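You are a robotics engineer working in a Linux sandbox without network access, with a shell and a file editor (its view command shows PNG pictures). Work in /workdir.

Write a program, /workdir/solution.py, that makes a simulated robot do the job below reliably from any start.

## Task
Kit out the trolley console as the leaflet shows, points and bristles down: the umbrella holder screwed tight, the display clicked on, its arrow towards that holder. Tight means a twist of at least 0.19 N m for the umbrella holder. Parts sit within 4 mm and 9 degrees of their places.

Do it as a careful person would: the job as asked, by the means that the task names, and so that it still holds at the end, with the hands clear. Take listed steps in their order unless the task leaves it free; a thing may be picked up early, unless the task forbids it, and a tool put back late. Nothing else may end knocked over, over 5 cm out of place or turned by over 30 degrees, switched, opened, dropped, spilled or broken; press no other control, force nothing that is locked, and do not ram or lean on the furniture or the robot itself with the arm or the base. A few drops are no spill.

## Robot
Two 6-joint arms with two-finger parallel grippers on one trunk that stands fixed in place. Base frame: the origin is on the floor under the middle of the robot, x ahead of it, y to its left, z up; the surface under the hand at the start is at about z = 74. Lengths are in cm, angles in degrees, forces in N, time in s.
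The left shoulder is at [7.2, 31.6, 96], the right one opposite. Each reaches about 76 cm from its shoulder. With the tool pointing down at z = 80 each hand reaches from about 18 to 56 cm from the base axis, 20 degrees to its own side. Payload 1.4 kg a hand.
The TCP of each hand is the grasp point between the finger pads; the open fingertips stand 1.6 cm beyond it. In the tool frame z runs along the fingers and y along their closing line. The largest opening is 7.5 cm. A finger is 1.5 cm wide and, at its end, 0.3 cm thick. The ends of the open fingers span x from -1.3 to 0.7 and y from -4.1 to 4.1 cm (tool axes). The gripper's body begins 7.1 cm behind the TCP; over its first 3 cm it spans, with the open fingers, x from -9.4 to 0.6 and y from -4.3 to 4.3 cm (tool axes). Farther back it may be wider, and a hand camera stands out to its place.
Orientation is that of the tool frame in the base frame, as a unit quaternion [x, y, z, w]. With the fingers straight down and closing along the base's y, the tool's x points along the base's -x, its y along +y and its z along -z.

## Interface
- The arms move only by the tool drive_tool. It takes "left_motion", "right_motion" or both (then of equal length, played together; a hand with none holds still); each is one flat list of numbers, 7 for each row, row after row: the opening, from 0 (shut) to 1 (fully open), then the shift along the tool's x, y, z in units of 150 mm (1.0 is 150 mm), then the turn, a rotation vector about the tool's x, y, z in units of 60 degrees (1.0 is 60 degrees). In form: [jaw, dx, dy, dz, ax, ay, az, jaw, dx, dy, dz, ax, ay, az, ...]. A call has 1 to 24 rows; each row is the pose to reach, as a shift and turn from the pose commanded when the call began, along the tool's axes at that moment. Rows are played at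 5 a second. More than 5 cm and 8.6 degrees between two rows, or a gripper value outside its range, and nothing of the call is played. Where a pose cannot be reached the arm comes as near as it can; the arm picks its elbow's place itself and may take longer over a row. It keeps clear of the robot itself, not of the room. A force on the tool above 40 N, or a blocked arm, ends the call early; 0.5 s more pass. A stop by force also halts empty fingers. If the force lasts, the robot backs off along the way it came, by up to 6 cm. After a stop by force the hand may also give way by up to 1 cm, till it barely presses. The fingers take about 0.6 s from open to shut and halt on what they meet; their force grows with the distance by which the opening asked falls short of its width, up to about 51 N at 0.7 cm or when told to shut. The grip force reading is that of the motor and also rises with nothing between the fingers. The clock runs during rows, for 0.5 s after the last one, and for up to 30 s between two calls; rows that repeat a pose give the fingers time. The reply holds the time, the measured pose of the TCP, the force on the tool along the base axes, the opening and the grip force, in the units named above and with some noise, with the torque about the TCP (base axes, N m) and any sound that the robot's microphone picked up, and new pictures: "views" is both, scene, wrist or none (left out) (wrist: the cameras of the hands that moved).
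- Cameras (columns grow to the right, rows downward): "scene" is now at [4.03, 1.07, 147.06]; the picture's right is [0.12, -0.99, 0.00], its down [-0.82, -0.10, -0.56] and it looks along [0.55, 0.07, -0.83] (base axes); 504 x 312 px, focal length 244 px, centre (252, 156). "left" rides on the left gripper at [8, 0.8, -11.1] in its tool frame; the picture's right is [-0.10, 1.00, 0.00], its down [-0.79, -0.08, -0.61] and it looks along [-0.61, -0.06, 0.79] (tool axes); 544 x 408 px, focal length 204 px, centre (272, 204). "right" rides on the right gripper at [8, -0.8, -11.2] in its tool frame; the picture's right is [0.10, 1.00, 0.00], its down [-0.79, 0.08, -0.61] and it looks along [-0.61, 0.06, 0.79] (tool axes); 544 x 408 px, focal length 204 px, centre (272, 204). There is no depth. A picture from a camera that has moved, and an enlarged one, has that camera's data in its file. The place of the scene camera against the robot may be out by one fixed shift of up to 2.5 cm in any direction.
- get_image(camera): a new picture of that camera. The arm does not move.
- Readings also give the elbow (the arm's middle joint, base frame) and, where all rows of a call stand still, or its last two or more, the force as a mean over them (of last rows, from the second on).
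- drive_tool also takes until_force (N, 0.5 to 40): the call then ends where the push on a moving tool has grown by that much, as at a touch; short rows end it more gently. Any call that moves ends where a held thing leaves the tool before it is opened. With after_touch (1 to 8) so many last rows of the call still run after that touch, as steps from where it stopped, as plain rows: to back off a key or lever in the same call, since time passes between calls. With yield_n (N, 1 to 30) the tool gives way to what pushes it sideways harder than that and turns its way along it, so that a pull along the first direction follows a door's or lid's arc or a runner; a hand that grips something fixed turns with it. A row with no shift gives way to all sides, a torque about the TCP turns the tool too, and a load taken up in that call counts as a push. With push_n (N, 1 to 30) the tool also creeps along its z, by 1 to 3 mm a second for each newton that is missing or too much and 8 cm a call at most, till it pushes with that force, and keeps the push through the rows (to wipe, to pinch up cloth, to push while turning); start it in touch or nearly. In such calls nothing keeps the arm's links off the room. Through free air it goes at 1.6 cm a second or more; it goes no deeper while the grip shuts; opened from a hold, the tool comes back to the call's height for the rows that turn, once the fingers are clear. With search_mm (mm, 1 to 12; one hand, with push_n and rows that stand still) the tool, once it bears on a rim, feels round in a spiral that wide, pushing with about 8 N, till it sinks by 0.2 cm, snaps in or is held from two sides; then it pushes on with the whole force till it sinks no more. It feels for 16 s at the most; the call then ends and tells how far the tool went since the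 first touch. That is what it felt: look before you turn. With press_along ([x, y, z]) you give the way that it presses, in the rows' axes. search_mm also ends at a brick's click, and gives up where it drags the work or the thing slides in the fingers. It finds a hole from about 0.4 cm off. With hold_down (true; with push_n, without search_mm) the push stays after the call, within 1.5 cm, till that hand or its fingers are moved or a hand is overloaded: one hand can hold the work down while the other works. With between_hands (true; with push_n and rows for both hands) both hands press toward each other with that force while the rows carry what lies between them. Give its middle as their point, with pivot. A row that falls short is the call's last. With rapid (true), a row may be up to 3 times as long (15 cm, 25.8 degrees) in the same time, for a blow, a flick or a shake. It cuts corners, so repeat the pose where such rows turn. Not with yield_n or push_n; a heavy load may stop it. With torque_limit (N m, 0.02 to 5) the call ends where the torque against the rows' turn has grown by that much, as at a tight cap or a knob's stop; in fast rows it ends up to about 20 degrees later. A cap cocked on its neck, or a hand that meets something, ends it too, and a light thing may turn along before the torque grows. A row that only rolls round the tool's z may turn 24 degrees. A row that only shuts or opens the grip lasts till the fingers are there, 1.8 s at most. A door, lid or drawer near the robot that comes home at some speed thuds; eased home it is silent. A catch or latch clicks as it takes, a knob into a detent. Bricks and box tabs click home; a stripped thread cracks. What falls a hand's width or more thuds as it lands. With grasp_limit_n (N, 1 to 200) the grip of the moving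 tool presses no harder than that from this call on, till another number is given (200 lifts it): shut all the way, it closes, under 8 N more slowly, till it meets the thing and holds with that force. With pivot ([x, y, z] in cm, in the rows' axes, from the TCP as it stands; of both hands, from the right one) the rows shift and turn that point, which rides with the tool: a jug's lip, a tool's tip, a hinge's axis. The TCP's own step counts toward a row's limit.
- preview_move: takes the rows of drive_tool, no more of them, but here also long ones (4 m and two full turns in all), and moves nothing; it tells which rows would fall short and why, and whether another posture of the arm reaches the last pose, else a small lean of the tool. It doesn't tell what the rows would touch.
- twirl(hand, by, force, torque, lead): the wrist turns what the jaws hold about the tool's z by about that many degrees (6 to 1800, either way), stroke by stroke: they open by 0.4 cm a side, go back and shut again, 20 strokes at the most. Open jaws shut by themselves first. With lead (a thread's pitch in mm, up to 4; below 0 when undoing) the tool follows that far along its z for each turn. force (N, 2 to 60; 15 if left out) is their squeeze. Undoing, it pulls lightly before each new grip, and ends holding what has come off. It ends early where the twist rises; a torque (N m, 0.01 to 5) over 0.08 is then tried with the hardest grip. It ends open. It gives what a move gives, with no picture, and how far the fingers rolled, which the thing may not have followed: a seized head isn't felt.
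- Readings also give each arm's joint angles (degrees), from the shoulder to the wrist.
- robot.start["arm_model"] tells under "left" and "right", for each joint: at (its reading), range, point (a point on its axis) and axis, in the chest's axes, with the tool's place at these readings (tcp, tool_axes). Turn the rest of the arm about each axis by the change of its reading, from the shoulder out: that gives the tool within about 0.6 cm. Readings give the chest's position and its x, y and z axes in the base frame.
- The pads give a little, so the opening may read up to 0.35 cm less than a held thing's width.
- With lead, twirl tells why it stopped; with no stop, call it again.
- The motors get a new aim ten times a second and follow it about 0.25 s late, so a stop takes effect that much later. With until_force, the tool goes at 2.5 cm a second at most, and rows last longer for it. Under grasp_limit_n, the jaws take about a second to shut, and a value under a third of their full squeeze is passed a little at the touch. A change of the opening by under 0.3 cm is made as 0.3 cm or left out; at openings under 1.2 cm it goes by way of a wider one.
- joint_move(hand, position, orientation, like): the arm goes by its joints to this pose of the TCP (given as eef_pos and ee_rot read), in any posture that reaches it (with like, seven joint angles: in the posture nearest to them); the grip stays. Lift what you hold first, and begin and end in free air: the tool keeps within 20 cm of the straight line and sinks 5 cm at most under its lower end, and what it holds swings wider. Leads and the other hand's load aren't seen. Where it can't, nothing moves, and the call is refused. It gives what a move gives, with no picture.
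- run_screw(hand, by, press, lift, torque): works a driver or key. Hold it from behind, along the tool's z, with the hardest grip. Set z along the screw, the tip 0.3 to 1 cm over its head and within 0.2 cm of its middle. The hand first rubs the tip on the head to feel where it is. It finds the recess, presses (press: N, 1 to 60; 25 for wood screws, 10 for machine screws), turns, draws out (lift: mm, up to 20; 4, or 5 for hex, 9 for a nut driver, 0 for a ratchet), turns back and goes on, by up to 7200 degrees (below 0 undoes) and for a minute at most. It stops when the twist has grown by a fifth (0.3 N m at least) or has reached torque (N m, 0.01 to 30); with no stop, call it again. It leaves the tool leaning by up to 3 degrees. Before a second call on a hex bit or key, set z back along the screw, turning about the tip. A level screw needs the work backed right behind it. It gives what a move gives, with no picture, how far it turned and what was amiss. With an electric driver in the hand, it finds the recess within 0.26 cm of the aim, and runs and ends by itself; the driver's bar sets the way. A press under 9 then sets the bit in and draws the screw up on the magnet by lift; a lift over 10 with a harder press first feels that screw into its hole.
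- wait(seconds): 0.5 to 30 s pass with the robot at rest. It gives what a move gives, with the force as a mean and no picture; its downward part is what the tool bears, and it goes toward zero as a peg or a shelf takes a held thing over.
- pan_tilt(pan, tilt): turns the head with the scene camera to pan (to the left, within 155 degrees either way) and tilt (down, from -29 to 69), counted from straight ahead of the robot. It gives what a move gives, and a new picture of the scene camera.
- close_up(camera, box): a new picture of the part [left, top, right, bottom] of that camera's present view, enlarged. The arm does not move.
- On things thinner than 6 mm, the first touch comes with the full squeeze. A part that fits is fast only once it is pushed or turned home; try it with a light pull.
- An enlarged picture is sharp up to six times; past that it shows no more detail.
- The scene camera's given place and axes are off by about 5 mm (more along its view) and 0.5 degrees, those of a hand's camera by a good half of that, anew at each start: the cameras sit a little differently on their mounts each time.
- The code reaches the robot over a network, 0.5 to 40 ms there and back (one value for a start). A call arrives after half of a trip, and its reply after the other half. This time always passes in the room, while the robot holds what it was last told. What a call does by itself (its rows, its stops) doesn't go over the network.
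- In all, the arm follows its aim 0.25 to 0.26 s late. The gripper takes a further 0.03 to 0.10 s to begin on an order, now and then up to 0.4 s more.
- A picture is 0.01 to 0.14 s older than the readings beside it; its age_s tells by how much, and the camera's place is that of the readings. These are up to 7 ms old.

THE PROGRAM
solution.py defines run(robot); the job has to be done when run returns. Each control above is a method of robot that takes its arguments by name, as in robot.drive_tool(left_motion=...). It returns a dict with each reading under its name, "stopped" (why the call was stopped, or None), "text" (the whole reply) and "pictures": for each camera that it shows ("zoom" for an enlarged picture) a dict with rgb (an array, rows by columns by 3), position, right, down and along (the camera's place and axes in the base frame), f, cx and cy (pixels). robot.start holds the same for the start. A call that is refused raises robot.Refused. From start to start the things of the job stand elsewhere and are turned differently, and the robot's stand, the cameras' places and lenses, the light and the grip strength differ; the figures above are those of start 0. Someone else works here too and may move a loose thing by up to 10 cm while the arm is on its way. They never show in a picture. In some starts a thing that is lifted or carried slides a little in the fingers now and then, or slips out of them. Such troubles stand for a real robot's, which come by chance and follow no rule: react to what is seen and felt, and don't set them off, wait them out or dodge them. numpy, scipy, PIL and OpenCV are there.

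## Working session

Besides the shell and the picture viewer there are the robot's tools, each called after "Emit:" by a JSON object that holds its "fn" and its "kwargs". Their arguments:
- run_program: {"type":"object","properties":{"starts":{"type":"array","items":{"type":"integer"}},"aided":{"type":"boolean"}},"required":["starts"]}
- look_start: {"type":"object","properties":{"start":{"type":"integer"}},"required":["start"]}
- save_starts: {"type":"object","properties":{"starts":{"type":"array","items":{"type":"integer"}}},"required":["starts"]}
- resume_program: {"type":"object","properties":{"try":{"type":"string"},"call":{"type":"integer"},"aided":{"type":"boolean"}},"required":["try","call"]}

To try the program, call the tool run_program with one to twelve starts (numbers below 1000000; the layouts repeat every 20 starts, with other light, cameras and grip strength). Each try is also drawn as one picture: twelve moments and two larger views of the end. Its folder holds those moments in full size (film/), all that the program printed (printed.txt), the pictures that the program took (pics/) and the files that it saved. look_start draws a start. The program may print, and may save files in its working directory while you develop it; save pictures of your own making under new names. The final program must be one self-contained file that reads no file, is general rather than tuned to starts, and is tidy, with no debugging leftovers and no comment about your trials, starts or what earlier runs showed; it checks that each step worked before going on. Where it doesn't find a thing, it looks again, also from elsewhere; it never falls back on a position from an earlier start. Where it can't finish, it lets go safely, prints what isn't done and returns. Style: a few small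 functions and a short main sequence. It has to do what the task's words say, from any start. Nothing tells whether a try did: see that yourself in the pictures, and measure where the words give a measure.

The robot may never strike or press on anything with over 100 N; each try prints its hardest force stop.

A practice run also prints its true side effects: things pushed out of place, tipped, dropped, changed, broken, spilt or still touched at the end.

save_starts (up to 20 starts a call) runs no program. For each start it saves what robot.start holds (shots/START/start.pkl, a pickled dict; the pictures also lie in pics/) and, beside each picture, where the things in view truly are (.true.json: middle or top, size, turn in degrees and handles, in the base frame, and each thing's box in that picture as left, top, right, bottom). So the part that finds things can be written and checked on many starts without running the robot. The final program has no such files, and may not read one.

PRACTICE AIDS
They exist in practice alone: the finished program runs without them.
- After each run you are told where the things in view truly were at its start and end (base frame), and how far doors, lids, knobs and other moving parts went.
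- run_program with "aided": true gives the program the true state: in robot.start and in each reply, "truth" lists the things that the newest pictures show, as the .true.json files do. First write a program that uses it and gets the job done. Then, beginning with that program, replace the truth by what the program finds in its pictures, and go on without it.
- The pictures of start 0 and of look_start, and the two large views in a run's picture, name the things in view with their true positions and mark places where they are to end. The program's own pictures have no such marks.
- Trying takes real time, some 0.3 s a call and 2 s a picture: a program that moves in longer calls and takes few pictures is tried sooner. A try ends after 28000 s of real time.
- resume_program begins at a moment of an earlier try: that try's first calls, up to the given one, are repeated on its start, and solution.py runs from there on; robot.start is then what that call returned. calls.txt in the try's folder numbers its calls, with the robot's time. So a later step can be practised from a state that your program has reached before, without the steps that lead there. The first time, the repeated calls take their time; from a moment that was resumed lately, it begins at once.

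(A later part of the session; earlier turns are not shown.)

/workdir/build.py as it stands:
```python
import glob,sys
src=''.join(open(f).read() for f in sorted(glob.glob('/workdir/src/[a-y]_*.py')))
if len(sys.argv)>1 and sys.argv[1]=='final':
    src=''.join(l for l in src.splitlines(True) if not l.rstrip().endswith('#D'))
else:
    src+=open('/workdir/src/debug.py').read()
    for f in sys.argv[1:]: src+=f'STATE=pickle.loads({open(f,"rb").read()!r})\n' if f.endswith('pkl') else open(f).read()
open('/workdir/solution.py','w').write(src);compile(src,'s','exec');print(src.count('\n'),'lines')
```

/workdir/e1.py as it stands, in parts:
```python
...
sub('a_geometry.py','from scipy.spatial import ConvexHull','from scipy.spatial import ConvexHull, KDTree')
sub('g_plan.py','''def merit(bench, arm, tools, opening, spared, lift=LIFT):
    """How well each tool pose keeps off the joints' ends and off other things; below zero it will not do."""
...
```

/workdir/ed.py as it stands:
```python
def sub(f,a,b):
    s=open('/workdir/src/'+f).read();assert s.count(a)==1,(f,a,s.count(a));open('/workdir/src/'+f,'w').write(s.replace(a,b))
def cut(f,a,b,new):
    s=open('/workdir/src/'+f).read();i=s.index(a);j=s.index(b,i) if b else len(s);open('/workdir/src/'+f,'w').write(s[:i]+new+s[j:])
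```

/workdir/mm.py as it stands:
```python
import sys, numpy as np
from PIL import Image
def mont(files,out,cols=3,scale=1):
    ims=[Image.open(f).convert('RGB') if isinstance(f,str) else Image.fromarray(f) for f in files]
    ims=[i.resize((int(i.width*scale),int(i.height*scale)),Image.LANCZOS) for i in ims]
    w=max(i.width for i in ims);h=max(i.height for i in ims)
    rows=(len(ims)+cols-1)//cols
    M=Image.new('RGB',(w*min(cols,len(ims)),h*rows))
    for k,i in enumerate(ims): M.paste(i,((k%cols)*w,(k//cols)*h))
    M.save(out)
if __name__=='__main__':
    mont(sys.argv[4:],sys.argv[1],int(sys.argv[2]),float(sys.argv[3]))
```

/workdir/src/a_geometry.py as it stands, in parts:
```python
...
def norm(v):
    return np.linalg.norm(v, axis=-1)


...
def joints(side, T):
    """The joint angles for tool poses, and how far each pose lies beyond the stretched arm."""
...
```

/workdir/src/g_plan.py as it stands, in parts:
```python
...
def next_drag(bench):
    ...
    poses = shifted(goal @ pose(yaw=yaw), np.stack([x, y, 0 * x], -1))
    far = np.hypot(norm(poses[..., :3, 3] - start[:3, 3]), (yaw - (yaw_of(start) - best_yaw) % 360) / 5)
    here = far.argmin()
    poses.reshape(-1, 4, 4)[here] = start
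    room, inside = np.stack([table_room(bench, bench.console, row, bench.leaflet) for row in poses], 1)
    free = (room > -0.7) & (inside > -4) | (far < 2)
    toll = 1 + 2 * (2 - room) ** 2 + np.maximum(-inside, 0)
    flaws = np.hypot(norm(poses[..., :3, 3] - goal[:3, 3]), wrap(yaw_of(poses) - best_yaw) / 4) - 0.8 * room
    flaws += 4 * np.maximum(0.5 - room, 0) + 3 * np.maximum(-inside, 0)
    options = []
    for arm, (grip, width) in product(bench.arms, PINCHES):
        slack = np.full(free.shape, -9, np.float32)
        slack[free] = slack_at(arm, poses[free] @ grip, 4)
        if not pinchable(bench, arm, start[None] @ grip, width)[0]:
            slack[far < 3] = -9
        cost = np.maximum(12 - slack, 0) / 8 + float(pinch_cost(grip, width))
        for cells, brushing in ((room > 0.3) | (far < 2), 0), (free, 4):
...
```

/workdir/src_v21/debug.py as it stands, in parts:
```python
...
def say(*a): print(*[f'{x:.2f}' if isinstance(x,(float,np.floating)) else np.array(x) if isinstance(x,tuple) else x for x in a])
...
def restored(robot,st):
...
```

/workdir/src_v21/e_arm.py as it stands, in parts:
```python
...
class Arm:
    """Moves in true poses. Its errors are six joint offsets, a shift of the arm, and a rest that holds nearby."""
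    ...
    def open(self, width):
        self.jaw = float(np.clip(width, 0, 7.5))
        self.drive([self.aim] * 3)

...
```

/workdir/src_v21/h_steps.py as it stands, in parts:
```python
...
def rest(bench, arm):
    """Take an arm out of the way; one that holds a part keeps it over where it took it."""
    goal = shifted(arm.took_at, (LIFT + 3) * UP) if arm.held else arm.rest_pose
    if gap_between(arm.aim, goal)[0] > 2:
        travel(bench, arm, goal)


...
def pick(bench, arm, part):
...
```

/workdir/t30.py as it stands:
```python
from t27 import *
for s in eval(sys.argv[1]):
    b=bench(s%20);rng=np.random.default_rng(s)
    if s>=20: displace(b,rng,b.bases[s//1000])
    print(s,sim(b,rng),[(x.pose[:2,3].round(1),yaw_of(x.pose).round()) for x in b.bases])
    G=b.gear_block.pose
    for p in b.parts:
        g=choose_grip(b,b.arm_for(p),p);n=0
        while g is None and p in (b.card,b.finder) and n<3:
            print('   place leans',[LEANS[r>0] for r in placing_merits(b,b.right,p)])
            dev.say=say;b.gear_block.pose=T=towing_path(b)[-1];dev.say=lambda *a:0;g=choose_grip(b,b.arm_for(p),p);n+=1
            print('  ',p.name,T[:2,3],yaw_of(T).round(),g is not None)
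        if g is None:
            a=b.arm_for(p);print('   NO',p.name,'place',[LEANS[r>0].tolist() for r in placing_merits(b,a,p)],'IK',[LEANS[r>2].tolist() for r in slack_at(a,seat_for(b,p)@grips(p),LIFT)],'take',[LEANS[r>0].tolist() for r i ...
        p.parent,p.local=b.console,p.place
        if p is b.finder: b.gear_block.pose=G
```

```bash
cd /workdir && python3 t30.py '[91]'; grep -h -B3 -A3 "SLID" runs/0{19,20,21}*/printed.txt | grep -E "SLID|hover|peck" | head -30; grep -l "left the tool" runs/*/printed.txt
```

```text
91 ['l5/30(-0,6) n25 r0.4 i-1>(43,-3,-94)'] [(array([43.4, -3.1]), np.float64(-94.0)), (array([ 64. , -21.1]), np.float64(-86.0)), (array([52.6, 39.5]), np.float64(-85.0))]
   place leans [array([], dtype=int64), array([15, 22, 30, 38, 46])]
tow [-14   8   0] -198.37 -0.50 3.82
   score card [ 49.88 -14.75] -97.0 False
   place leans [array([], dtype=int64), array([], dtype=int64)]
tow [0 0 0] -616.00 -0.50 3.82
   score card [ 49.88 -14.75] -97.0 False
   place leans [array([], dtype=int64), array([], dtype=int64)]
tow [0 0 0] -616.00 -0.50 3.82
   score card [ 49.88 -14.75] -97.0 False
   NO score card place [[], []] IK [[-15, -22, -30], [15, 22, 30, 38, 46, 55, 65]] take [[-22, -30], [38, 46, 55, 65]] IK [[-22, -30], [38, 46, 55, 65]]
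   SLID 0.69
hover 32.04 [-26.03  36.97  97.67  38.13   2.09   3.99]
   SLID 0.81
hover 27.52 [-49.9   37.42  94.7   42.13   6.29  39.54]
   SLID 0.73
hover 28.19 [-43.82  29.3  108.68  36.64   7.58  46.31]
   SLID 0.83
hover 28.95 [-59.31  44.2   83.08  50.24   8.8   60.9 ]
   SLID 0.56
hover 28.98 [-58.3   36.31  95.11  51.57   8.73 107.54]
   SLID 0.87
   SLID 0.77
   SLID 0.55
hover 28.89 [-46.79  26.91 106.62  48.    -6.07 -91.31]
   SLID 0.52
hover 29.49 [-40.32  19.3  117.88  43.61  -6.69 -85.12]
   SLID 0.69
hover 33.80 [ 21.64  44.97  68.31  59.84 -11.29 -34.88]
   SLID 0.76
hover 31.11 [-32.59  44.37  75.79  58.2   -7.24 -90.32]
   SLID 0.86
hover 27.98 [-47.52  53.84  65.57  53.44   5.75  43.71]
   SLID 0.67
hover 32.40 [31.55 38.09 85.83 52.91 -0.18  4.06]
   SLID 0.69
hover 26.87 [-54.66  63.31  47.11  61.69   3.26  22.26]
   SLID 0.74
   SLID 0.74
hover 29.73 [ -42.51   36.19   93.52   49.58   -8.01 -100.89]
   SLID 0.59
runs/021_start38/printed.txt
```

View /workdir/runs/021_start38/s0042.jpg

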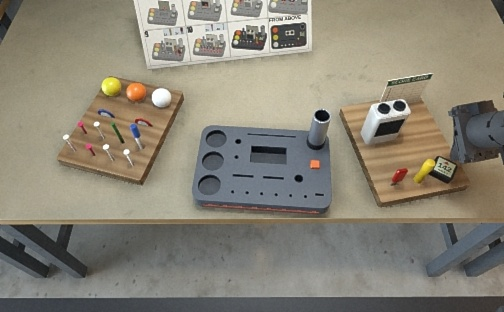

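```bash
cd /workdir && python3 - <<'E'
from ed import *
sub('g_plan.py','flaws += 4 * np.maximum(0.5 - room, 0) + 3 * np.maximum(-inside, 0)','flaws += 4 * np.maximum(1.3 - room, 0) + 1.5 * np.maximum(-inside, 0)')
E
for d in runs/0{19,20,21}*; do awk -v d=$(basename $d) '/^=====/{p=$2" "$3} /^gripped/{g=$2} /^lifted/{l=$2} /^ *\[[0-9]+\]/&&s{if(h)print d,g,l,$0;s=0} /SLID/{s=1} /^hover/{h=1} /^=====/{h=0}' $d/printed.txt | sed 's/  */ /g'; done; grep -h "TEXT" runs/0{19,20,21}*/printed.txt | cut -d' ' -f6- | sed 's/[0-9.]\+/N/g' | sort | uniq -c | sort -rn | cut -c1-200 | head
```

```text
019_start20 4.18 4.18 [50] look 0.84 844 [-0.06 0.06 0.06 0.52 0.04 -0. ]
019_start20 0.22 0.22 [167] look 0.77 905 [-0.21 -0.08 -0.09 0.57 -0.67 0.04]
019_start20 0.22 0.22 [281] look 0.79 892 [-0.07 0.07 -0.03 0.53 -0.63 -0.23]
019_start20 1.00 1.00 [426] look 0.75 641 [-0.2 -0.02 -0.2 0.18 -0.96 0.18]
019_start20 0.96 0.96 [539] look 0.79 759 [-0.11 0.04 -0.15 -0.33 -1.1 0.13]
019_start20 0.96 0.96 [542] look 0.72 646 [-0.03 0.01 -0.02 -0.06 -0.08 -0.02]
019_start20 0.96 0.96 [656] look 0.59 884 [-0. 0.04 0.05 0.1 -0.02 0.01]
019_start20 0.96 0.96 [666] look 0.69 956 [-0.12 0.13 0.01 0.04 0.5 0.13]
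019_start20 0.96 0.96 [700] look 0.71 1129 [-0.14 0.11 0.09 0.06 0.37 0.15]
019_start21 3.25 3.25 [17] look 0.81 488 [-0.18 -0.22 0.06 -0.28 -0.18 0.18]
019_start21 0.60 0.60 [140] look 0.75 915 [-0.03 0.11 -0.06 0.14 0.35 0.24]
019_start21 0.23 0.23 [152] look 0.72 940 [-0.1 -0.19 -0.24 -0.15 -0.56 -0.13]
019_start21 1.70 1.70 [179] look 0.76 778 [-0.16 -0.03 -0.01 0.11 -0. -0.09]
019_start21 0.97 0.97 [204] look 0.69 792 [-0.1 -0.17 -0.35 0.23 -0.76 0.13]
019_start21 0.97 0.97 [207] look 0.69 663 [ 0.08 0.08 0.05 0.08 0.03 -0.14]
019_start21 0.97 0.97 [270] look 0.68 1134 [-0.02 0.06 -0.12 -0.15 0.29 0.22]
019_start21 0.95 0.95 [284] look 0.65 1105 [-0.07 0.04 -0.06 -0.16 0.39 0.16]
019_start23 0.61 0.61 [127] look 0.70 907 [ 0.11 -0.52 -0.35 0.02 -0.17 0.44]
019_start23 0.61 0.61 [130] look 0.68 1125 [ 0.31 -0.3 -0.27 0.01 -0.14 0.21]
019_start23 0.61 0.61 [132] look 0.68 1269 [-0.43 0.57 0.39 -0.15 0.13 -0.47]
019_start23 0.96 0.96 [197] look 0.62 962 [ 0.07 -0.06 -0.03 0.04 -0.07 -0.04]
019_start23 0.96 0.96 [212] look 0.66 918 [-0.24 0.09 -0.1 0.08 -0.47 -0.1 ]
019_start23 0.96 0.96 [227] look 0.67 734 [-0.16 0.13 0.04 -0.07 -0.35 0.01]
019_start23 0.96 0.96 [239] look 0.71 769 [-0.16 0.11 0.04 -0.15 -0.31 0.09]
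019_start23 0.96 0.96 [242] look 0.57 831 [ 0.02 -0. -0.07 -0.13 -0.11 0.04]
019_start23 0.96 0.96 [252] look 0.69 820 [-0.08 0.07 0.01 0.09 -0.06 0.1 ]
019_start23 0.96 0.96 [257] look 0.57 953 [-0.03 -0.04 -0.01 -0.08 -0.07 0.05]
019_start23 0.96 0.96 [264] look 0.54 1069 [-0.31 0.03 0.09 -0.06 -0. 0.23]
019_start25 4.17 4.17 [49] look 0.69 485 [-0.01 -0.16 0.15 0.3 0.34 -0.11]
019_start25 4.17 4.17 [52] look 0.68 668 [-0.04 -0.02 0.06 0.1 0.02 0.06]
019_start25 4.17 4.17 [74] look 0.72 628 [-0.14 0.11 0.04 0.14 -0.05 -0.31]
019_start25 0.59 0.59 [140] look 0.81 901 [-0.07 0.19 -0.05 0.6 0.17 0.19]
019_start25 0.59 0.59 [145] look 0.76 1080 [ 0.19 -0.03 -0.09 0.08 -0.04 0.15]
019_start25 0.24 0.24 [152] look 0.79 910 [-0.01 -0.13 -0.22 -0.35 -0.18 -0.05]
019_start25 0.24 0.24 [155] look 0.68 797 [-0. -0.02 -0.02 -0.03 -0.11 -0.02]
019_start25 1.68 1.68 [193] look 0.71 781 [-0.07 0.11 -0.03 -0.29 -0.19 0.27]
019_start25 0.00 0.00 [221] look 0.72 931 [ 0.06 -0.17 -0.29 -0.08 -0.76 0.1 ]
019_start25 0.00 0.00 [227] look 0.72 928 [ 0.04 -0.02 -0.08 -0.15 -0.11 0.03]
019_start25 0.94 0.94 [238] look 0.77 819 [-0.16 -0.19 -0.23 -0.32 -0.37 0.22]
019_start25 0.94 0.94 [253] look 0.70 733 [-0.2 -0.1 -0.01 -0.02 -0.03 0.22]
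019_start25 0.94 0.94 [255] look 0.69 737 [ 0.01 -0.07 0.02 0.03 0.01 0.03]
019_start25 0.95 0.95 [354] look 0.57 986 [ 0.04 -0.03 0.05 0.12 -0.08 0.04]
019_start25 0.95 0.95 [503] look 0.62 776 [-0.02 0.03 -0.07 0.29 -0.04 -0.09]
019_start25 0.95 0.95 [515] look 0.64 875 [-0.06 0.09 0.03 0.2 0.15 -0.14]
019_start26 0.61 0.61 [133] look 0.82 896 [-0.06 0.19 0.04 0.46 -0.23 0.09]
019_start26 0.22 0.22 [145] look 0.77 884 [-0.15 -0.07 -0.03 -0.06 -0.21 -0.1 ]
019_start26 0.22 0.22 [157] look 0.78 847 [ 0.02 0.07 -0.05 -0.09 -0.04 0.01]
019_start26 1.63 1.63 [169] look 0.69 751 [-0.06 0. 0.1 -0.22 -0.28 0.03]
019_start26 1.63 1.63 [172] look 0.63 1231 [-0.09 0.07 0.04 -0.08 0.04 -0.18]
019_start26 0.96 0.96 [289] look 0.62 1115 [-0.08 0.07 -0.03 0.08 -0.23 0.21]
019_start26 0.96 0.96 [292] look 0.54 1112 [ 0.03 0.02 -0.01 0.05 -0.02 0.02]
019_start31 4.30 4.30 [58] look 0.88 616 [-0.05 -0.01 0.03 -0. 0.01 -0.06]
019_start31 0.06 0.06 [107] look 0.79 647 [-0.22 -0.01 -0.13 -0.14 -0.26 -0.03]
019_start31 3.71 3.71 [139] look 0.77 800 [ 0.01 -0.01 -0.09 0.05 -0.14 0.05]
019_start31 0.61 0.61 [177] look 0.81 889 [-0.01 -0. -0.02 0.2 0.24 -0. ]
019_start31 0.61 0.61 [180] look 0.82 1042 [ 0.2 -0.07 -0.05 0.11 -0.1 0.27]
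019_start31 0.22 0.22 [189] look 0.75 919 [-0.05 -0.08 -0.08 0.07 -0.39 -0.27]
019_start31 1.62 1.62 [213] look 0.61 884 [-0.19 0.01 -0.01 -0.35 -0.11 -0.02]
019_start31 0.80 0.80 [230] look 0.62 1071 [-0.09 0.02 0.02 -0. -0.02 -0.15]
019_start31 0.98 0.98 [237] look 0.73 773 [-0.18 -0.14 -0.21 0.19 -0.49 -0.02]
019_start31 0.98 0.98 [240] look 0.57 653 [ 0.06 0.06 -0.06 0.06 -0.22 -0.19]
019_start31 0.98 0.98 [260] look 0.58 691 [ 0.02 -0.01 0.03 0.02 0.02 -0.04]
019_start31 0.00 0.00 [351] look 0.63 773 [-0.02 0.04 -0.1 0.22 0.35 0.13]
019_start31 0.98 0.98 [434] look 0.74 970 [-0.23 -0.12 -0.06 0.19 -0.11 -0.03]
019_start31 0.98 0.98 [439] look 0.63 846 [-0. -0.01 -0.04 -0.04 -0.06 -0.07]
019_start31 0.98 0.98 [548] look 0.64 1092 [-0.07 -0.05 0.02 0.1 0.25 0.05]
019_start32 0.06 0.06 [91] look 0.80 739 [-0.1 0.2 -0.13 -0.17 -0. -0.3 ]
019_start32 0.22 0.22 [377] look 0.76 722 [ 0.02 0.12 -0.15 -0.05 -0.06 -0.07]
019_start32 0.22 0.22 [392] look 0.77 727 [ 0.01 -0.03 0.04 0.04 0. 0.01]
019_start32 0.22 0.22 [464] look 0.77 717 [-0.13 -0.13 -0. 0.01 -0.02 0.09]
019_start32 0.22 0.22 [506] look 0.73 808 [-0.01 0.02 -0.05 0.16 -0.09 -0.09]
019_start32 0.22 0.22 [508] look 0.73 808 [ 0.06 0.04 0.06 0.09 0.01 -0.04]
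019_start32 1.62 1.62 [589] look 0.69 719 [-0.06 -0. 0.08 -0.22 0.09 -0.1 ]
019_start32 1.62 1.62 [592] look 0.63 1207 [-0.08 0.05 0.02 0. 0.09 -0.2 ]
019_start32 0.95 0.95 [609] look 0.72 800 [-0.32 0.02 -0.38 0.67 -0.59 -0.48]
019_start32 0.95 0.95 [616] look 0.66 856 [ 0. -0.04 0.01 0.03 -0.01 -0.02]
019_start32 0.95 0.95 [618] look 0.64 818 [-0.09 0.12 -0.13 -0.04 -0.16 -0.01]
019_start32 0.95 0.95 [620] look 0.37 788 [ 0.3 -0.23 -0.04 -0.15 -0.06 0.17]
019_start35 4.16 4.16 [86] look 0.71 844 [ 0.29 -0.15 0.15 0.21 0.34 -0.44]
020_start21 0.97 0.97 [203] look 0.70 790 [-0.1 -0.24 -0.3 0.35 -0.7 0.15]
020_start21 0.95 0.95 [218] look 0.69 656 [ 0.1 0.08 0.03 0.09 -0. -0.15]
021_start22 0.07 0.07 [90] score card 0.80 318 [ 0.18 0.05 0.26 -0.21 -0.66 -0.8 ]
021_start22 1.66 1.66 [175] groove cleaner 0.75 184 [ 0.26 0. -0.32 0.1 -2.46 -0.01]
021_start23 1.63 1.63 [216] groove cleaner 0.78 187 [ 0.15 -0. -0.24 -0.02 -1.44 0.09]
021_start28 1.72 1.72 [184] groove cleaner 0.76 190 [ 0.12 -0.01 -0.17 -0.02 -1.72 0.05]
021_start29 0.95 0.95 [218] short tee 2 0.90 76 [-0.09 -0.05 0.12 -0.47 -0.97 0.01]
021_start35 0.22 0.22 [157] blue chip 0.83 96 [ 0.11 0. 0.15 -0.27 0.39 0.21]
021_start35 0.22 0.22 [161] blue chip 0.79 96 [-0.16 0. -0.26 -0.06 -0.28 -0.13]
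021_start35 1.62 1.62 [183] groove cleaner 0.75 183 [ 0.2 0.01 -0.26 0.07 -2.19 0. ]
021_start35 0.96 0.96 [208] short tee 1 0.80 94 [-0.15 -0. 0.18 0.4 1.85 -0.08]
     25 stopped in row N (right hand): the torque grew by the amount asked; the commanded pose is now the measured one
     14 stopped in row N (left hand): the force on the tool changed by as much as was asked; the commanded pose now lies on the row's line, as far along as the tool got
     13 stopped in row N (right hand): the force on the tool changed by as much as was asked; the commanded pose now lies on the row's line, as far along as the tool got
     12 heard: snap
      2 right hand out of reach, approached as far as the arm can: row N (row N: joint N at its end (N is at the shoulder); short by N cm and N degrees)
      2 heard: thud, thud
      2 heard: thud
      1 stopped in row N (right hand): the held thing left the tool; the commanded pose is now the measured one
      1 heard: thud, thud, thud
```

```bash
cd /workdir && cat > sl.py <<'E'
import glob,re,sys,numpy as np
for f in sorted(glob.glob(f'runs/{sys.argv[1]}_*/printed.txt')):
    o=[];g=None
    for l in open(f):
        m=re.match(r'\s*\[(\d+)\] (\D[\w ]*?) (\d\.\d\d) (\d+) \[(.*)\]',l)
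        if l.startswith('gripped'): g=float(l.split()[1])
        if l.startswith('lifted') and abs(float(l.split()[1])-g)>.025: o.append(f'open {g}>{l.split()[1]}')
        if m and not re.match('look|waiting|seated|fingers',m[2]):
            x=np.array(m[5].split(),float)
            if np.linalg.norm(x[:3])>.45 or np.linalg.norm(x[3:])>4 or float(m[3])<.45: o.append(f'{m[1]} {m[2]} {m[3]} {np.linalg.norm(x[:3]):.1f}/{np.linalg.norm(x[3:]):.0f}')
    if o: print(f.split('/')[1],'; '.join(o[:6]))
E
python3 sl.py 021; python3 sl.py 020
```

```text
021_start38 open 4.32>4.39
```

```bash
cd /workdir && N=22 X='route|refind' W=120 ./pt 23 "score card" 021; N=6 X='route|refind' W=120 ./pt 27 "score card" 021
```

```text
===== score card call 405 clock 571.60
score card heading 0 lean 0 merit -1.00
tow [-10 8 0] 15.88 1.80 -3.54
 [101] look .67 637 [.08 -.49 .17 .52 .01 .04]
 [102] waiting groove cleaner .77 64 [. . . -.06 -.07 -.06]
 reach 4.50 [-.08 .11 -.14 .16 -.04 .19] [.6 -.2 1.6]
 [103] look .66 513 [.09 -.21 .18 .13 .07 -.08]
 reach 0 [-.04 .15 -.2 .25 -.1 .25] [.1 -.7 1.5]
 [104] look .66 505 [-.03 -.18 .05 .07 .04 .12]
 reach 0 [.09 .17 -.02 -.11 .06 -.12] [-2.1 1. 1.1]
 drag [1.24 .04 .23 .33 -2.04 -.81] [.88 2.14] [1. -3.5 -.6] [-.15 -.1 .01] 1.60 None
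 drag [.36 .15 .17 .18 -1.06 -.22] [1.12 3.23] [-3.1 -2.9 -.6] [-.15 -.13 .04] 1.60 None
 drag [.07 .14 .14 .31 -.2 .12] [1.22 3.44] [1.5 -4.2 -.8] [-.22 -.05 -.05] 1.60 None
 drag [-.03 .4 .27 .89 .51 -.53] [1.33 3.49] [3.5 -5. .4] [-.06 -.07 .02] 1.60 None
 drag [-.54 .65 .33 1.37 1.17 .17] [1.46 3.62] [.6 -2.9 -.3] [-.09 -.22 -.09] 1.60 None
 drag [-.62 .63 .35 1.18 1.25 .39] [1.82 4.31] [5. -1.7 .6] [.03 .02 .01] 1.60 None
 drag [-.5 .53 .34 .99 .98 -.15] [2.26 5.35] [9.3 -2.1 -.2] [.07 .18 .11] 1.60 None
 drag [-.34 .49 .25 .77 .78 .28] [2.69 6.2] [6. .1 1.1] [.07 .06 .05] 1.60 None
 drag [-.21 .38 .28 .81 .27 -.08] [3.04 7.06] [8.1 -.2 .1] [.04 -.05 .1] 1.60 None
 drag [-.16 .55 .36 1.14 .39 -.02] [3.51 8.27] [4.8 -3. 2.6] [.01 -.15 .14] 1.60 None
 drag [-.12 .33 .3 .73 .17 -.22] [3.82 9.04] [7.2 -.5 1.3] [. -.1 .05] 1.60 None
score card heading 180 lean 22 merit 44.87
===== score card call 320 clock 511.70
score card heading 0 lean 0 merit -1.00
tow [-8 6 0] 20.67 1.70 3.17
 [87] look .68 480 [.21 .06 .02 .48 -.34 -.13]
 [88] waiting groove cleaner .89 49 [-. -. -. .9 -.04 .]
 reach 4.50 [.06 .01 .03 -.13 .16 .04] [8.1 .4 -.2]
```

```bash
cd /workdir && for s in 23 27; do N=70 X='route|refind|drag|cleaner|look|step' W=110 ./pt $s "score card" 021 | awk '/heading 180/{on=1} on' | head -22; done
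```

```text
score card heading 180 lean 22 merit 44.87
 [106] waiting score card .63 70 [-. .01 . .32 .2 .82]
 reach 5.50 [-.06 .79 -.01 -.8 .03 1.55] [9.7 -2. .6]
 reach 5.50 [-.05 .54 -.07 -.46 .14 .53] [5.7 -1.4 1.3]
 reach 5.50 [.05 -.36 .06 1.14 .08 -.43] [8.2 -1.5 -.1]
 reach 5.50 [.01 -1.5 -.18 3.61 .24 -1.43] [-5.8 2.4 -1.7]
 reach 0 [-.44 -1.65 -.5 2.82 -.6 -2.02] [7.4 -2.1 5.5]
 reach 0 [-.41 -1.7 -.48 3.69 -.24 -3.18] [11.6 -2.2 6.7]
 reach 0 [-.4 -1.74 -.5 4.01 -.29 -3.44] [9.9 -2.4 5.4]
 reach 0 [-.39 -1.75 -.49 4.04 -.33 -3.5] [8.6 -1.4 5.1]
gripped .00 38.10
Trouble: the score card is not where it was
score card heading 180 lean 22 merit 45.48
 [116] waiting score card .68 103 [. .02 . .69 .45 .85]
 reach 5.50 [-.09 1.27 .03 -1.93 .02 1.43] [11.6 -3. .9]
 reach 5.50 [-.09 .75 .01 -1.05 .13 .54] [9.7 -2.9 .1]
 reach 5.50 [-.09 .46 -.08 -.69 .27 .42] [-10. 2.1 -1.9]
 reach 5.50 [-.09 .35 -.13 -.45 .43 .39] [-5.3 1.7 -1.2]
 reach 0 [-.13 -.12 .06 -.69 -.82 -.14] [-6.4 1.3 -.2]
gripped .06 54.20
 SLID .66 .78 [-.16 .09 .19 -.61 -.59 .88]
 [123] score card .78 194 [-.16 .09 .19 -.61 -.59 .88]
score card heading 180 lean 38 merit 40.69
 [91] waiting score card .33 90 [. -. . -.08 .72 -.28]
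Trouble: the score card is not where it was
score card heading 180 lean 38 merit 41.05
 [93] waiting score card .65 88 [-. .01 -. 2.52 .14 -.77]
 reach 5.50 [.43 .51 .35 -.38 .18 .68] [.8 -1.4 -2.1]
 reach 5.50 [-.1 -.08 -.14 .29 -.02 -.16] [-9.7 3.8 -1.6]
Trouble: the fingers do not get round the score card
score card heading 180 lean 30 merit 43.33
 [96] waiting score card .74 116 [-. .01 -. -3.8 -.32 -.89]
 reach 5.50 [.19 1.06 .17 .42 -.23 -.56] [-4.7 2.2 .8]
 reach 5.50 [.41 1.01 .14 .23 -.1 -.28] [-3.7 1.4 1.5]
 reach 5.50 [.4 .99 .12 .21 -.16 -.28] [-2. 1.2 -.2]
 reach 5.50 [.41 1.06 .12 .06 -.14 -.23] [-1.4 .1 .4]
Trouble: the fingers do not get round the score card
score card heading 180 lean 46 merit 37.64
 [102] waiting score card .47 121 [. -.04 -. -.28 -.01 .75]
 reach 5.50 [.05 -.12 .06 .15 .14 .31] [-2.3 1.2 .9]
 reach 0 [-.2 -.1 .05 -.12 .29 -.06] [2.9 -1.5 .6]
 reach 0 [-.09 -.05 .12 -.24 .34 .05] [1.2 -.3 -.3]
gripped .07 59.70
 [106] score card .81 196 [-.02 .14 .11 -.26 .06 -.15]
```

```bash
cd /workdir && ./lg 23 021 | awk '/\[105\]/{on=1} on' | head -17 | cut -c1-100;  ./lg 27 021 | awk '/\[95\]/{on=1} on' | head -11 | cut -c1-100; python3 mm.py pics/m1.png 3 0.42 runs/021_start23/f010{7,9}_0.jpg runs/021_start23/f0110_0.jpg runs/021_start27/f00{96,98}_0.jpg runs/021_start27/s0100.jpg
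```

```text
 [105] look .45 658 [-.83 -.19 .15 .36 -.43 -.36]
 [106] waiting score card .63 70 [-. .01 . .32 .2 .82]
 [107] look .57 482 [-.02 -.27 .03 -.34 -.05 -1.01]
 reach 5.50 [-.06 .79 -.01 -.8 .03 1.55] [9.7 -2. .6]
 [108] look .58 487 [.03 -.16 .05 -.18 -.12 -.11]
 reach 5.50 [-.05 .54 -.07 -.46 .14 .53] [5.7 -1.4 1.3]
 [109] look .58 476 [-.12 -.1 . -.25 -.19 -.03]
 reach 5.50 [.05 -.36 .06 1.14 .08 -.43] [8.2 -1.5 -.1]
 [110] look .58 480 [-.17 -.12 .13 -.24 -.18 -.05]
 reach 5.50 [.01 -1.5 -.18 3.61 .24 -1.43] [-5.8 2.4 -1.7]
 [111] look .60 462 [.2 .53 -.11 -.18 .84 -.07]
 reach 0 [-.44 -1.65 -.5 2.82 -.6 -2.02] [7.4 -2.1 5.5]
 [112] look .60 454 [.21 .17 -.05 -.08 .33 .1]
 reach 0 [-.41 -1.7 -.48 3.69 -.24 -3.18] [11.6 -2.2 6.7]
 [113] look .62 454 [.09 .09 -.03 -.02 .19 .13]
 reach 0 [-.4 -1.74 -.5 4.01 -.29 -3.44] [9.9 -2.4 5.4]
 [114] look .62 450 [.08 .01 -.03 -.01 .09 .11]
 [95] look .57 910 [.21 .17 .06 -.05 .21 .44]
 [96] waiting score card .74 116 [-. .01 -. -3.8 -.32 -.89]
 [97] look .64 481 [.16 -.07 -.06 -.06 .23 .29]
 reach 5.50 [.19 1.06 .17 .42 -.23 -.56] [-4.7 2.2 .8]
 [98] look .64 499 [-.04 .11 -.01 .01 .05 -.04]
 reach 5.50 [.41 1.01 .14 .23 -.1 -.28] [-3.7 1.4 1.5]
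 [99] look .64 499 [. .02 .01 .04 .05 -.03]
 reach 5.50 [.4 .99 .12 .21 -.16 -.28] [-2. 1.2 -.2]
 [100] look .63 501 [-.11 -.01 .02 . .01 -.03]
 reach 5.50 [.41 1.06 .12 .06 -.14 -.23] [-1.4 .1 .4]
Trouble: the fingers do not get round the score card
```

View /workdir/pics/m1.png

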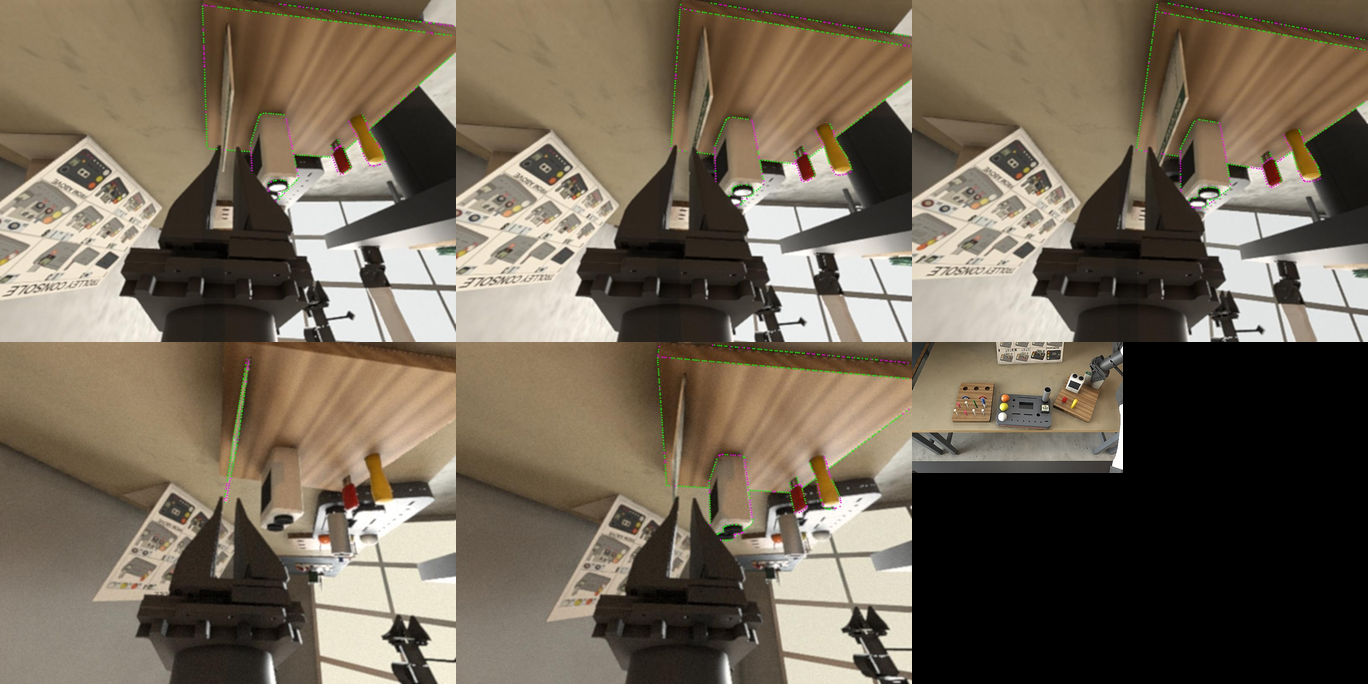

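```bash
cd /workdir && sed -n 432,452p runs/021_start23/calls.txt | cut -c1-150; ls runs/021_start23/pics | sed -n 270,276p; ls runs/021_start23 | grep -v jpg | head -40 | tr '\n' ' '
```

```text
432 610.1 s close_up
433 610.3 s close_up
434 616.0 s drive_tool
435 621.1 s drive_tool
436 621.2 s get_image
437 622.4 s drive_tool
438 622.4 s get_image
439 623.3 s drive_tool
440 623.3 s get_image
441 624.3 s drive_tool
442 624.3 s get_image
443 625.2 s drive_tool
444 625.2 s get_image
445 627.5 s drive_tool
446 627.5 s get_image
447 628.6 s drive_tool
448 628.6 s get_image
449 629.5 s drive_tool
450 629.5 s get_image
451 630.4 s drive_tool
452 630.4 s get_image
439_zoom.png
440_zoom.json
440_zoom.png
448_zoom.json
448_zoom.png
449_zoom.json
449_zoom.png
calls.txt cp1002.pkl cp277.pkl cp310.pkl cp349.pkl cp376.pkl cp405.pkl cp53.pkl cp547.pkl cp604.pkl cp637.pkl cp667.pkl cp711.pkl cp741.pkl cp777.pkl cp812.pkl cp855.pkl cp896.pkl cp925.pkl cp961.pkl film film.png kept.pkl pics printed.txt solution.py 
```

```bash
cd /workdir && cat > src/exp2.py <<'E'
_drive=Arm.drive
def drive(self,poses,**how):
    r=_drive(self,poses,**how)
    q=np.delete(self.reply[self.side+'_joint angles'],2)
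    say('   Q',self.robot.n,len(poses),joints(self.side,self.command)[0].round(1),(q-joints(self.side,self.command)[0]).round(1),self.force)
    return r
Arm.drive=drive
@guarded
def run(robot):
    b=restored(robot,STATE)
    rest(b,b.left)
    try: pick(b,b.right,b.card)
    except Trouble as t: print(t)
    for k in range(3):
        b.right.drive([b.right.aim]*5)
E
python3 build.py runs/021_start23/cp405.pkl src/exp2.py
```

```text
1474 lines
```

Emit:
{"fn": "resume_program", "kwargs": {"try": "021_start23", "call": 405}}

```text
start 23: the program ran to its end; ended at 641 s after 55 calls; force stops 0; side effects: tc card is still touched; picture: runs/022_start23/film.png
truly, at the start (base frame, cm): trolley console middle [64.1, -7.3, 76.4], turned -162.0 degrees; match ball middle [61.0, 12.2, 78.0], turned 172.0 degrees; match ball middle [62.7, 24.5, 78.0], turned -138.0 degrees; match ball middle [61.9, 18.3, 78.0], turned -88.0 degrees; long tee middle [46.1, 27.1, 77.9], turned -98.0 degrees; long tee middle [44.9, 18.4, 77.9], turned -98.0 degrees; long tee middle [44.3, 14.0, 77.9], turned -98.0 degrees; long tee middle [49.9, 22.1, 77.9], turned -98.0 degrees; short tee middle [45.5, 22.7, 77.1], turned -98.0 degrees; short tee middle [50.5, 26.5, 77.1], turned -98.0 degrees; score pencil middle [49.3, 17.9, 78.9], turned -98.0 degrees; marker pen middle [48.8, 13.4, 79.2], turned -98.0 degrees; marker chip middle [54.5, 14.8, 76.4], turned -98.0 degrees; marker chip middle [55.7, 23.7, 76.4], turned -98.0 degrees; pitch fork middle [47.4, -31.9, 78.2], turned -81.0 degrees; groove cleaner middle [48.1, -36.9, 78.9], turned -81.0 degrees
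truly, at the end (base frame, cm): trolley console middle [48.1, -4.8, 76.4], turned -95.0 degrees; match ball middle [43.8, 5.8, 78.1], turned -125.0 degrees; match ball middle [49.0, 5.3, 78.1], turned -91.0 degrees; match ball middle [54.4, 4.8, 78.1], turned -115.0 degrees; long tee middle [44.9, 18.3, 77.9], turned -98.0 degrees; long tee middle [44.3, 14.0, 77.9], turned -98.0 degrees; short tee middle [45.5, 22.7, 77.1], turned -98.0 degrees; score pencil middle [49.3, 17.9, 78.9], turned -98.0 degrees; marker pen middle [48.7, 13.4, 79.2], turned -93.0 degrees; marker chip middle [54.5, 14.8, 76.4], turned -98.0 degrees; pitch fork middle [39.7, -24.6, 78.2], turned -98.0 degrees; groove cleaner middle [39.1, -29.5, 78.9], turned -93.0 degrees; laser finder middle [51.2, -27.7, 81.5], turned -98.0 degrees; score card middle [56.8, -36.1, 83.4], turned -97.0 degrees; distance display middle [47.5, -15.2, 78.5], turned -95.0 degrees; umbrella holder middle [52.9, -16.0, 82.4], turned -20.0 degrees
```

```bash
cd /workdir && ./lg 23 022 | awk '/heading 180/{on=1} on' | cut -c1-130 | head -40
```

```text
score card heading 180 lean 22 merit 45.05
route 1 46.09 [3.5 3.5 3.5 3.5 3.5 3.5 3.5 3.5 2.13 1.78]
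 Q 443 47 [-9.8 69.2 15.9 89.5 -23.1 -88.3] [-.1 -3.5 7.5 -7.3 90. -.] [1.5 -.2 -1.3]
 [106] look .42 658 [-.76 -.32 .17 .29 -.33 -.35]
 [107] waiting score card .64 63 [-. .01 -. .33 -.1 .91]
 Q 445 2 [-9.4 63.5 28.7 82.8 -23.5 -89.5] [-. -.3 .6 -.6 90. .2] [-5.1 1.3 -.8]
 reach 5.50 [.05 -.07 -. .27 .05 .2] [-5.1 1.3 -.8]
 Q 446 7 [-9.4 60.7 46.6 67.6 -23.5 -89.5] [-.1 -.7 1.5 .3 90. -.1] [5.2 -1.5 .5]
 [108] look .62 485 [.15 .03 -.14 -.07 .71 -1.04]
 reach 0 [-.25 .5 .21 -.7 -.84 1.33] [5.2 -1.5 .5]
 Q 448 1 [-9.6 60.2 47.4 67.6 -22.7 -90.8] [. -.1 .2 .7 89.6 .] [8.7 -2.2 -.3]
 [109] look .65 475 [.03 -.02 -.04 -. .23 .01]
 reach 0 [-.17 .36 .07 -.63 -.61 .18] [8.7 -2.2 -.3]
 Q 450 1 [-9.6 60.3 47.2 67.7 -22.5 -90.8] [-. -.1 .1 .6 89.8 .1] [7.7 -2.4 -1.]
 [110] look .64 473 [.03 -.01 .01 .02 .17 -.]
 reach 0 [-.09 .28 .02 -.54 -.37 .14] [7.7 -2.4 -1.]
 Q 452 1 [-9.6 60.3 47.3 67.7 -22.3 -90.7] [.1 -.2 .3 .1 90. .] [3.9 -1. -1.6]
 [111] look .65 465 [-.11 -.02 -.02 -.02 .01 -.08]
 reach 0 [.09 .16 .05 -.18 -.07 .02] [3.9 -1. -1.6]
 Q 454 3 [-9.6 60.2 47.4 67.6 -22.3 -90.7] [-. . .1 .3 90. .1] [4.5 -.5 -.2]
gripped .06 53.80
 [112] look .63 392 [.06 -.03 .07 -.24 -.3 .01]
 SLID .64 .78 [-.13 .19 .24 .2 -1.48 .91]
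 [113] score card .78 195 [-.13 .19 .24 .2 -1.48 .91]
 Q 457 5 [-9.6 60.5 38.9 75.9 -22.4 -90.7] [.1 -.3 .5 -.1 90.1 .1] [-9.7 1.9 -.7]
lifted .06 [-9.7 1.9 -.7] [-.07 .09 .04]
 Q 458 5 [-9.6 60.5 38.9 75.9 -22.4 -90.7] [.1 -.3 .4 -.1 90.1 .1] [-5.3 .6 -1.8]
 Q 459 5 [-9.6 60.5 38.9 75.9 -22.4 -90.7] [.1 -.3 .4 -.1 90.1 .1] [-6. 1.1 -.4]
 Q 460 5 [-9.6 60.5 38.9 75.9 -22.4 -90.7] [.1 -.3 .4 -.1 90.1 .1] [-5.4 2.1 -1.2]
real 79.49 cpu 3.99 pics 14
 
```

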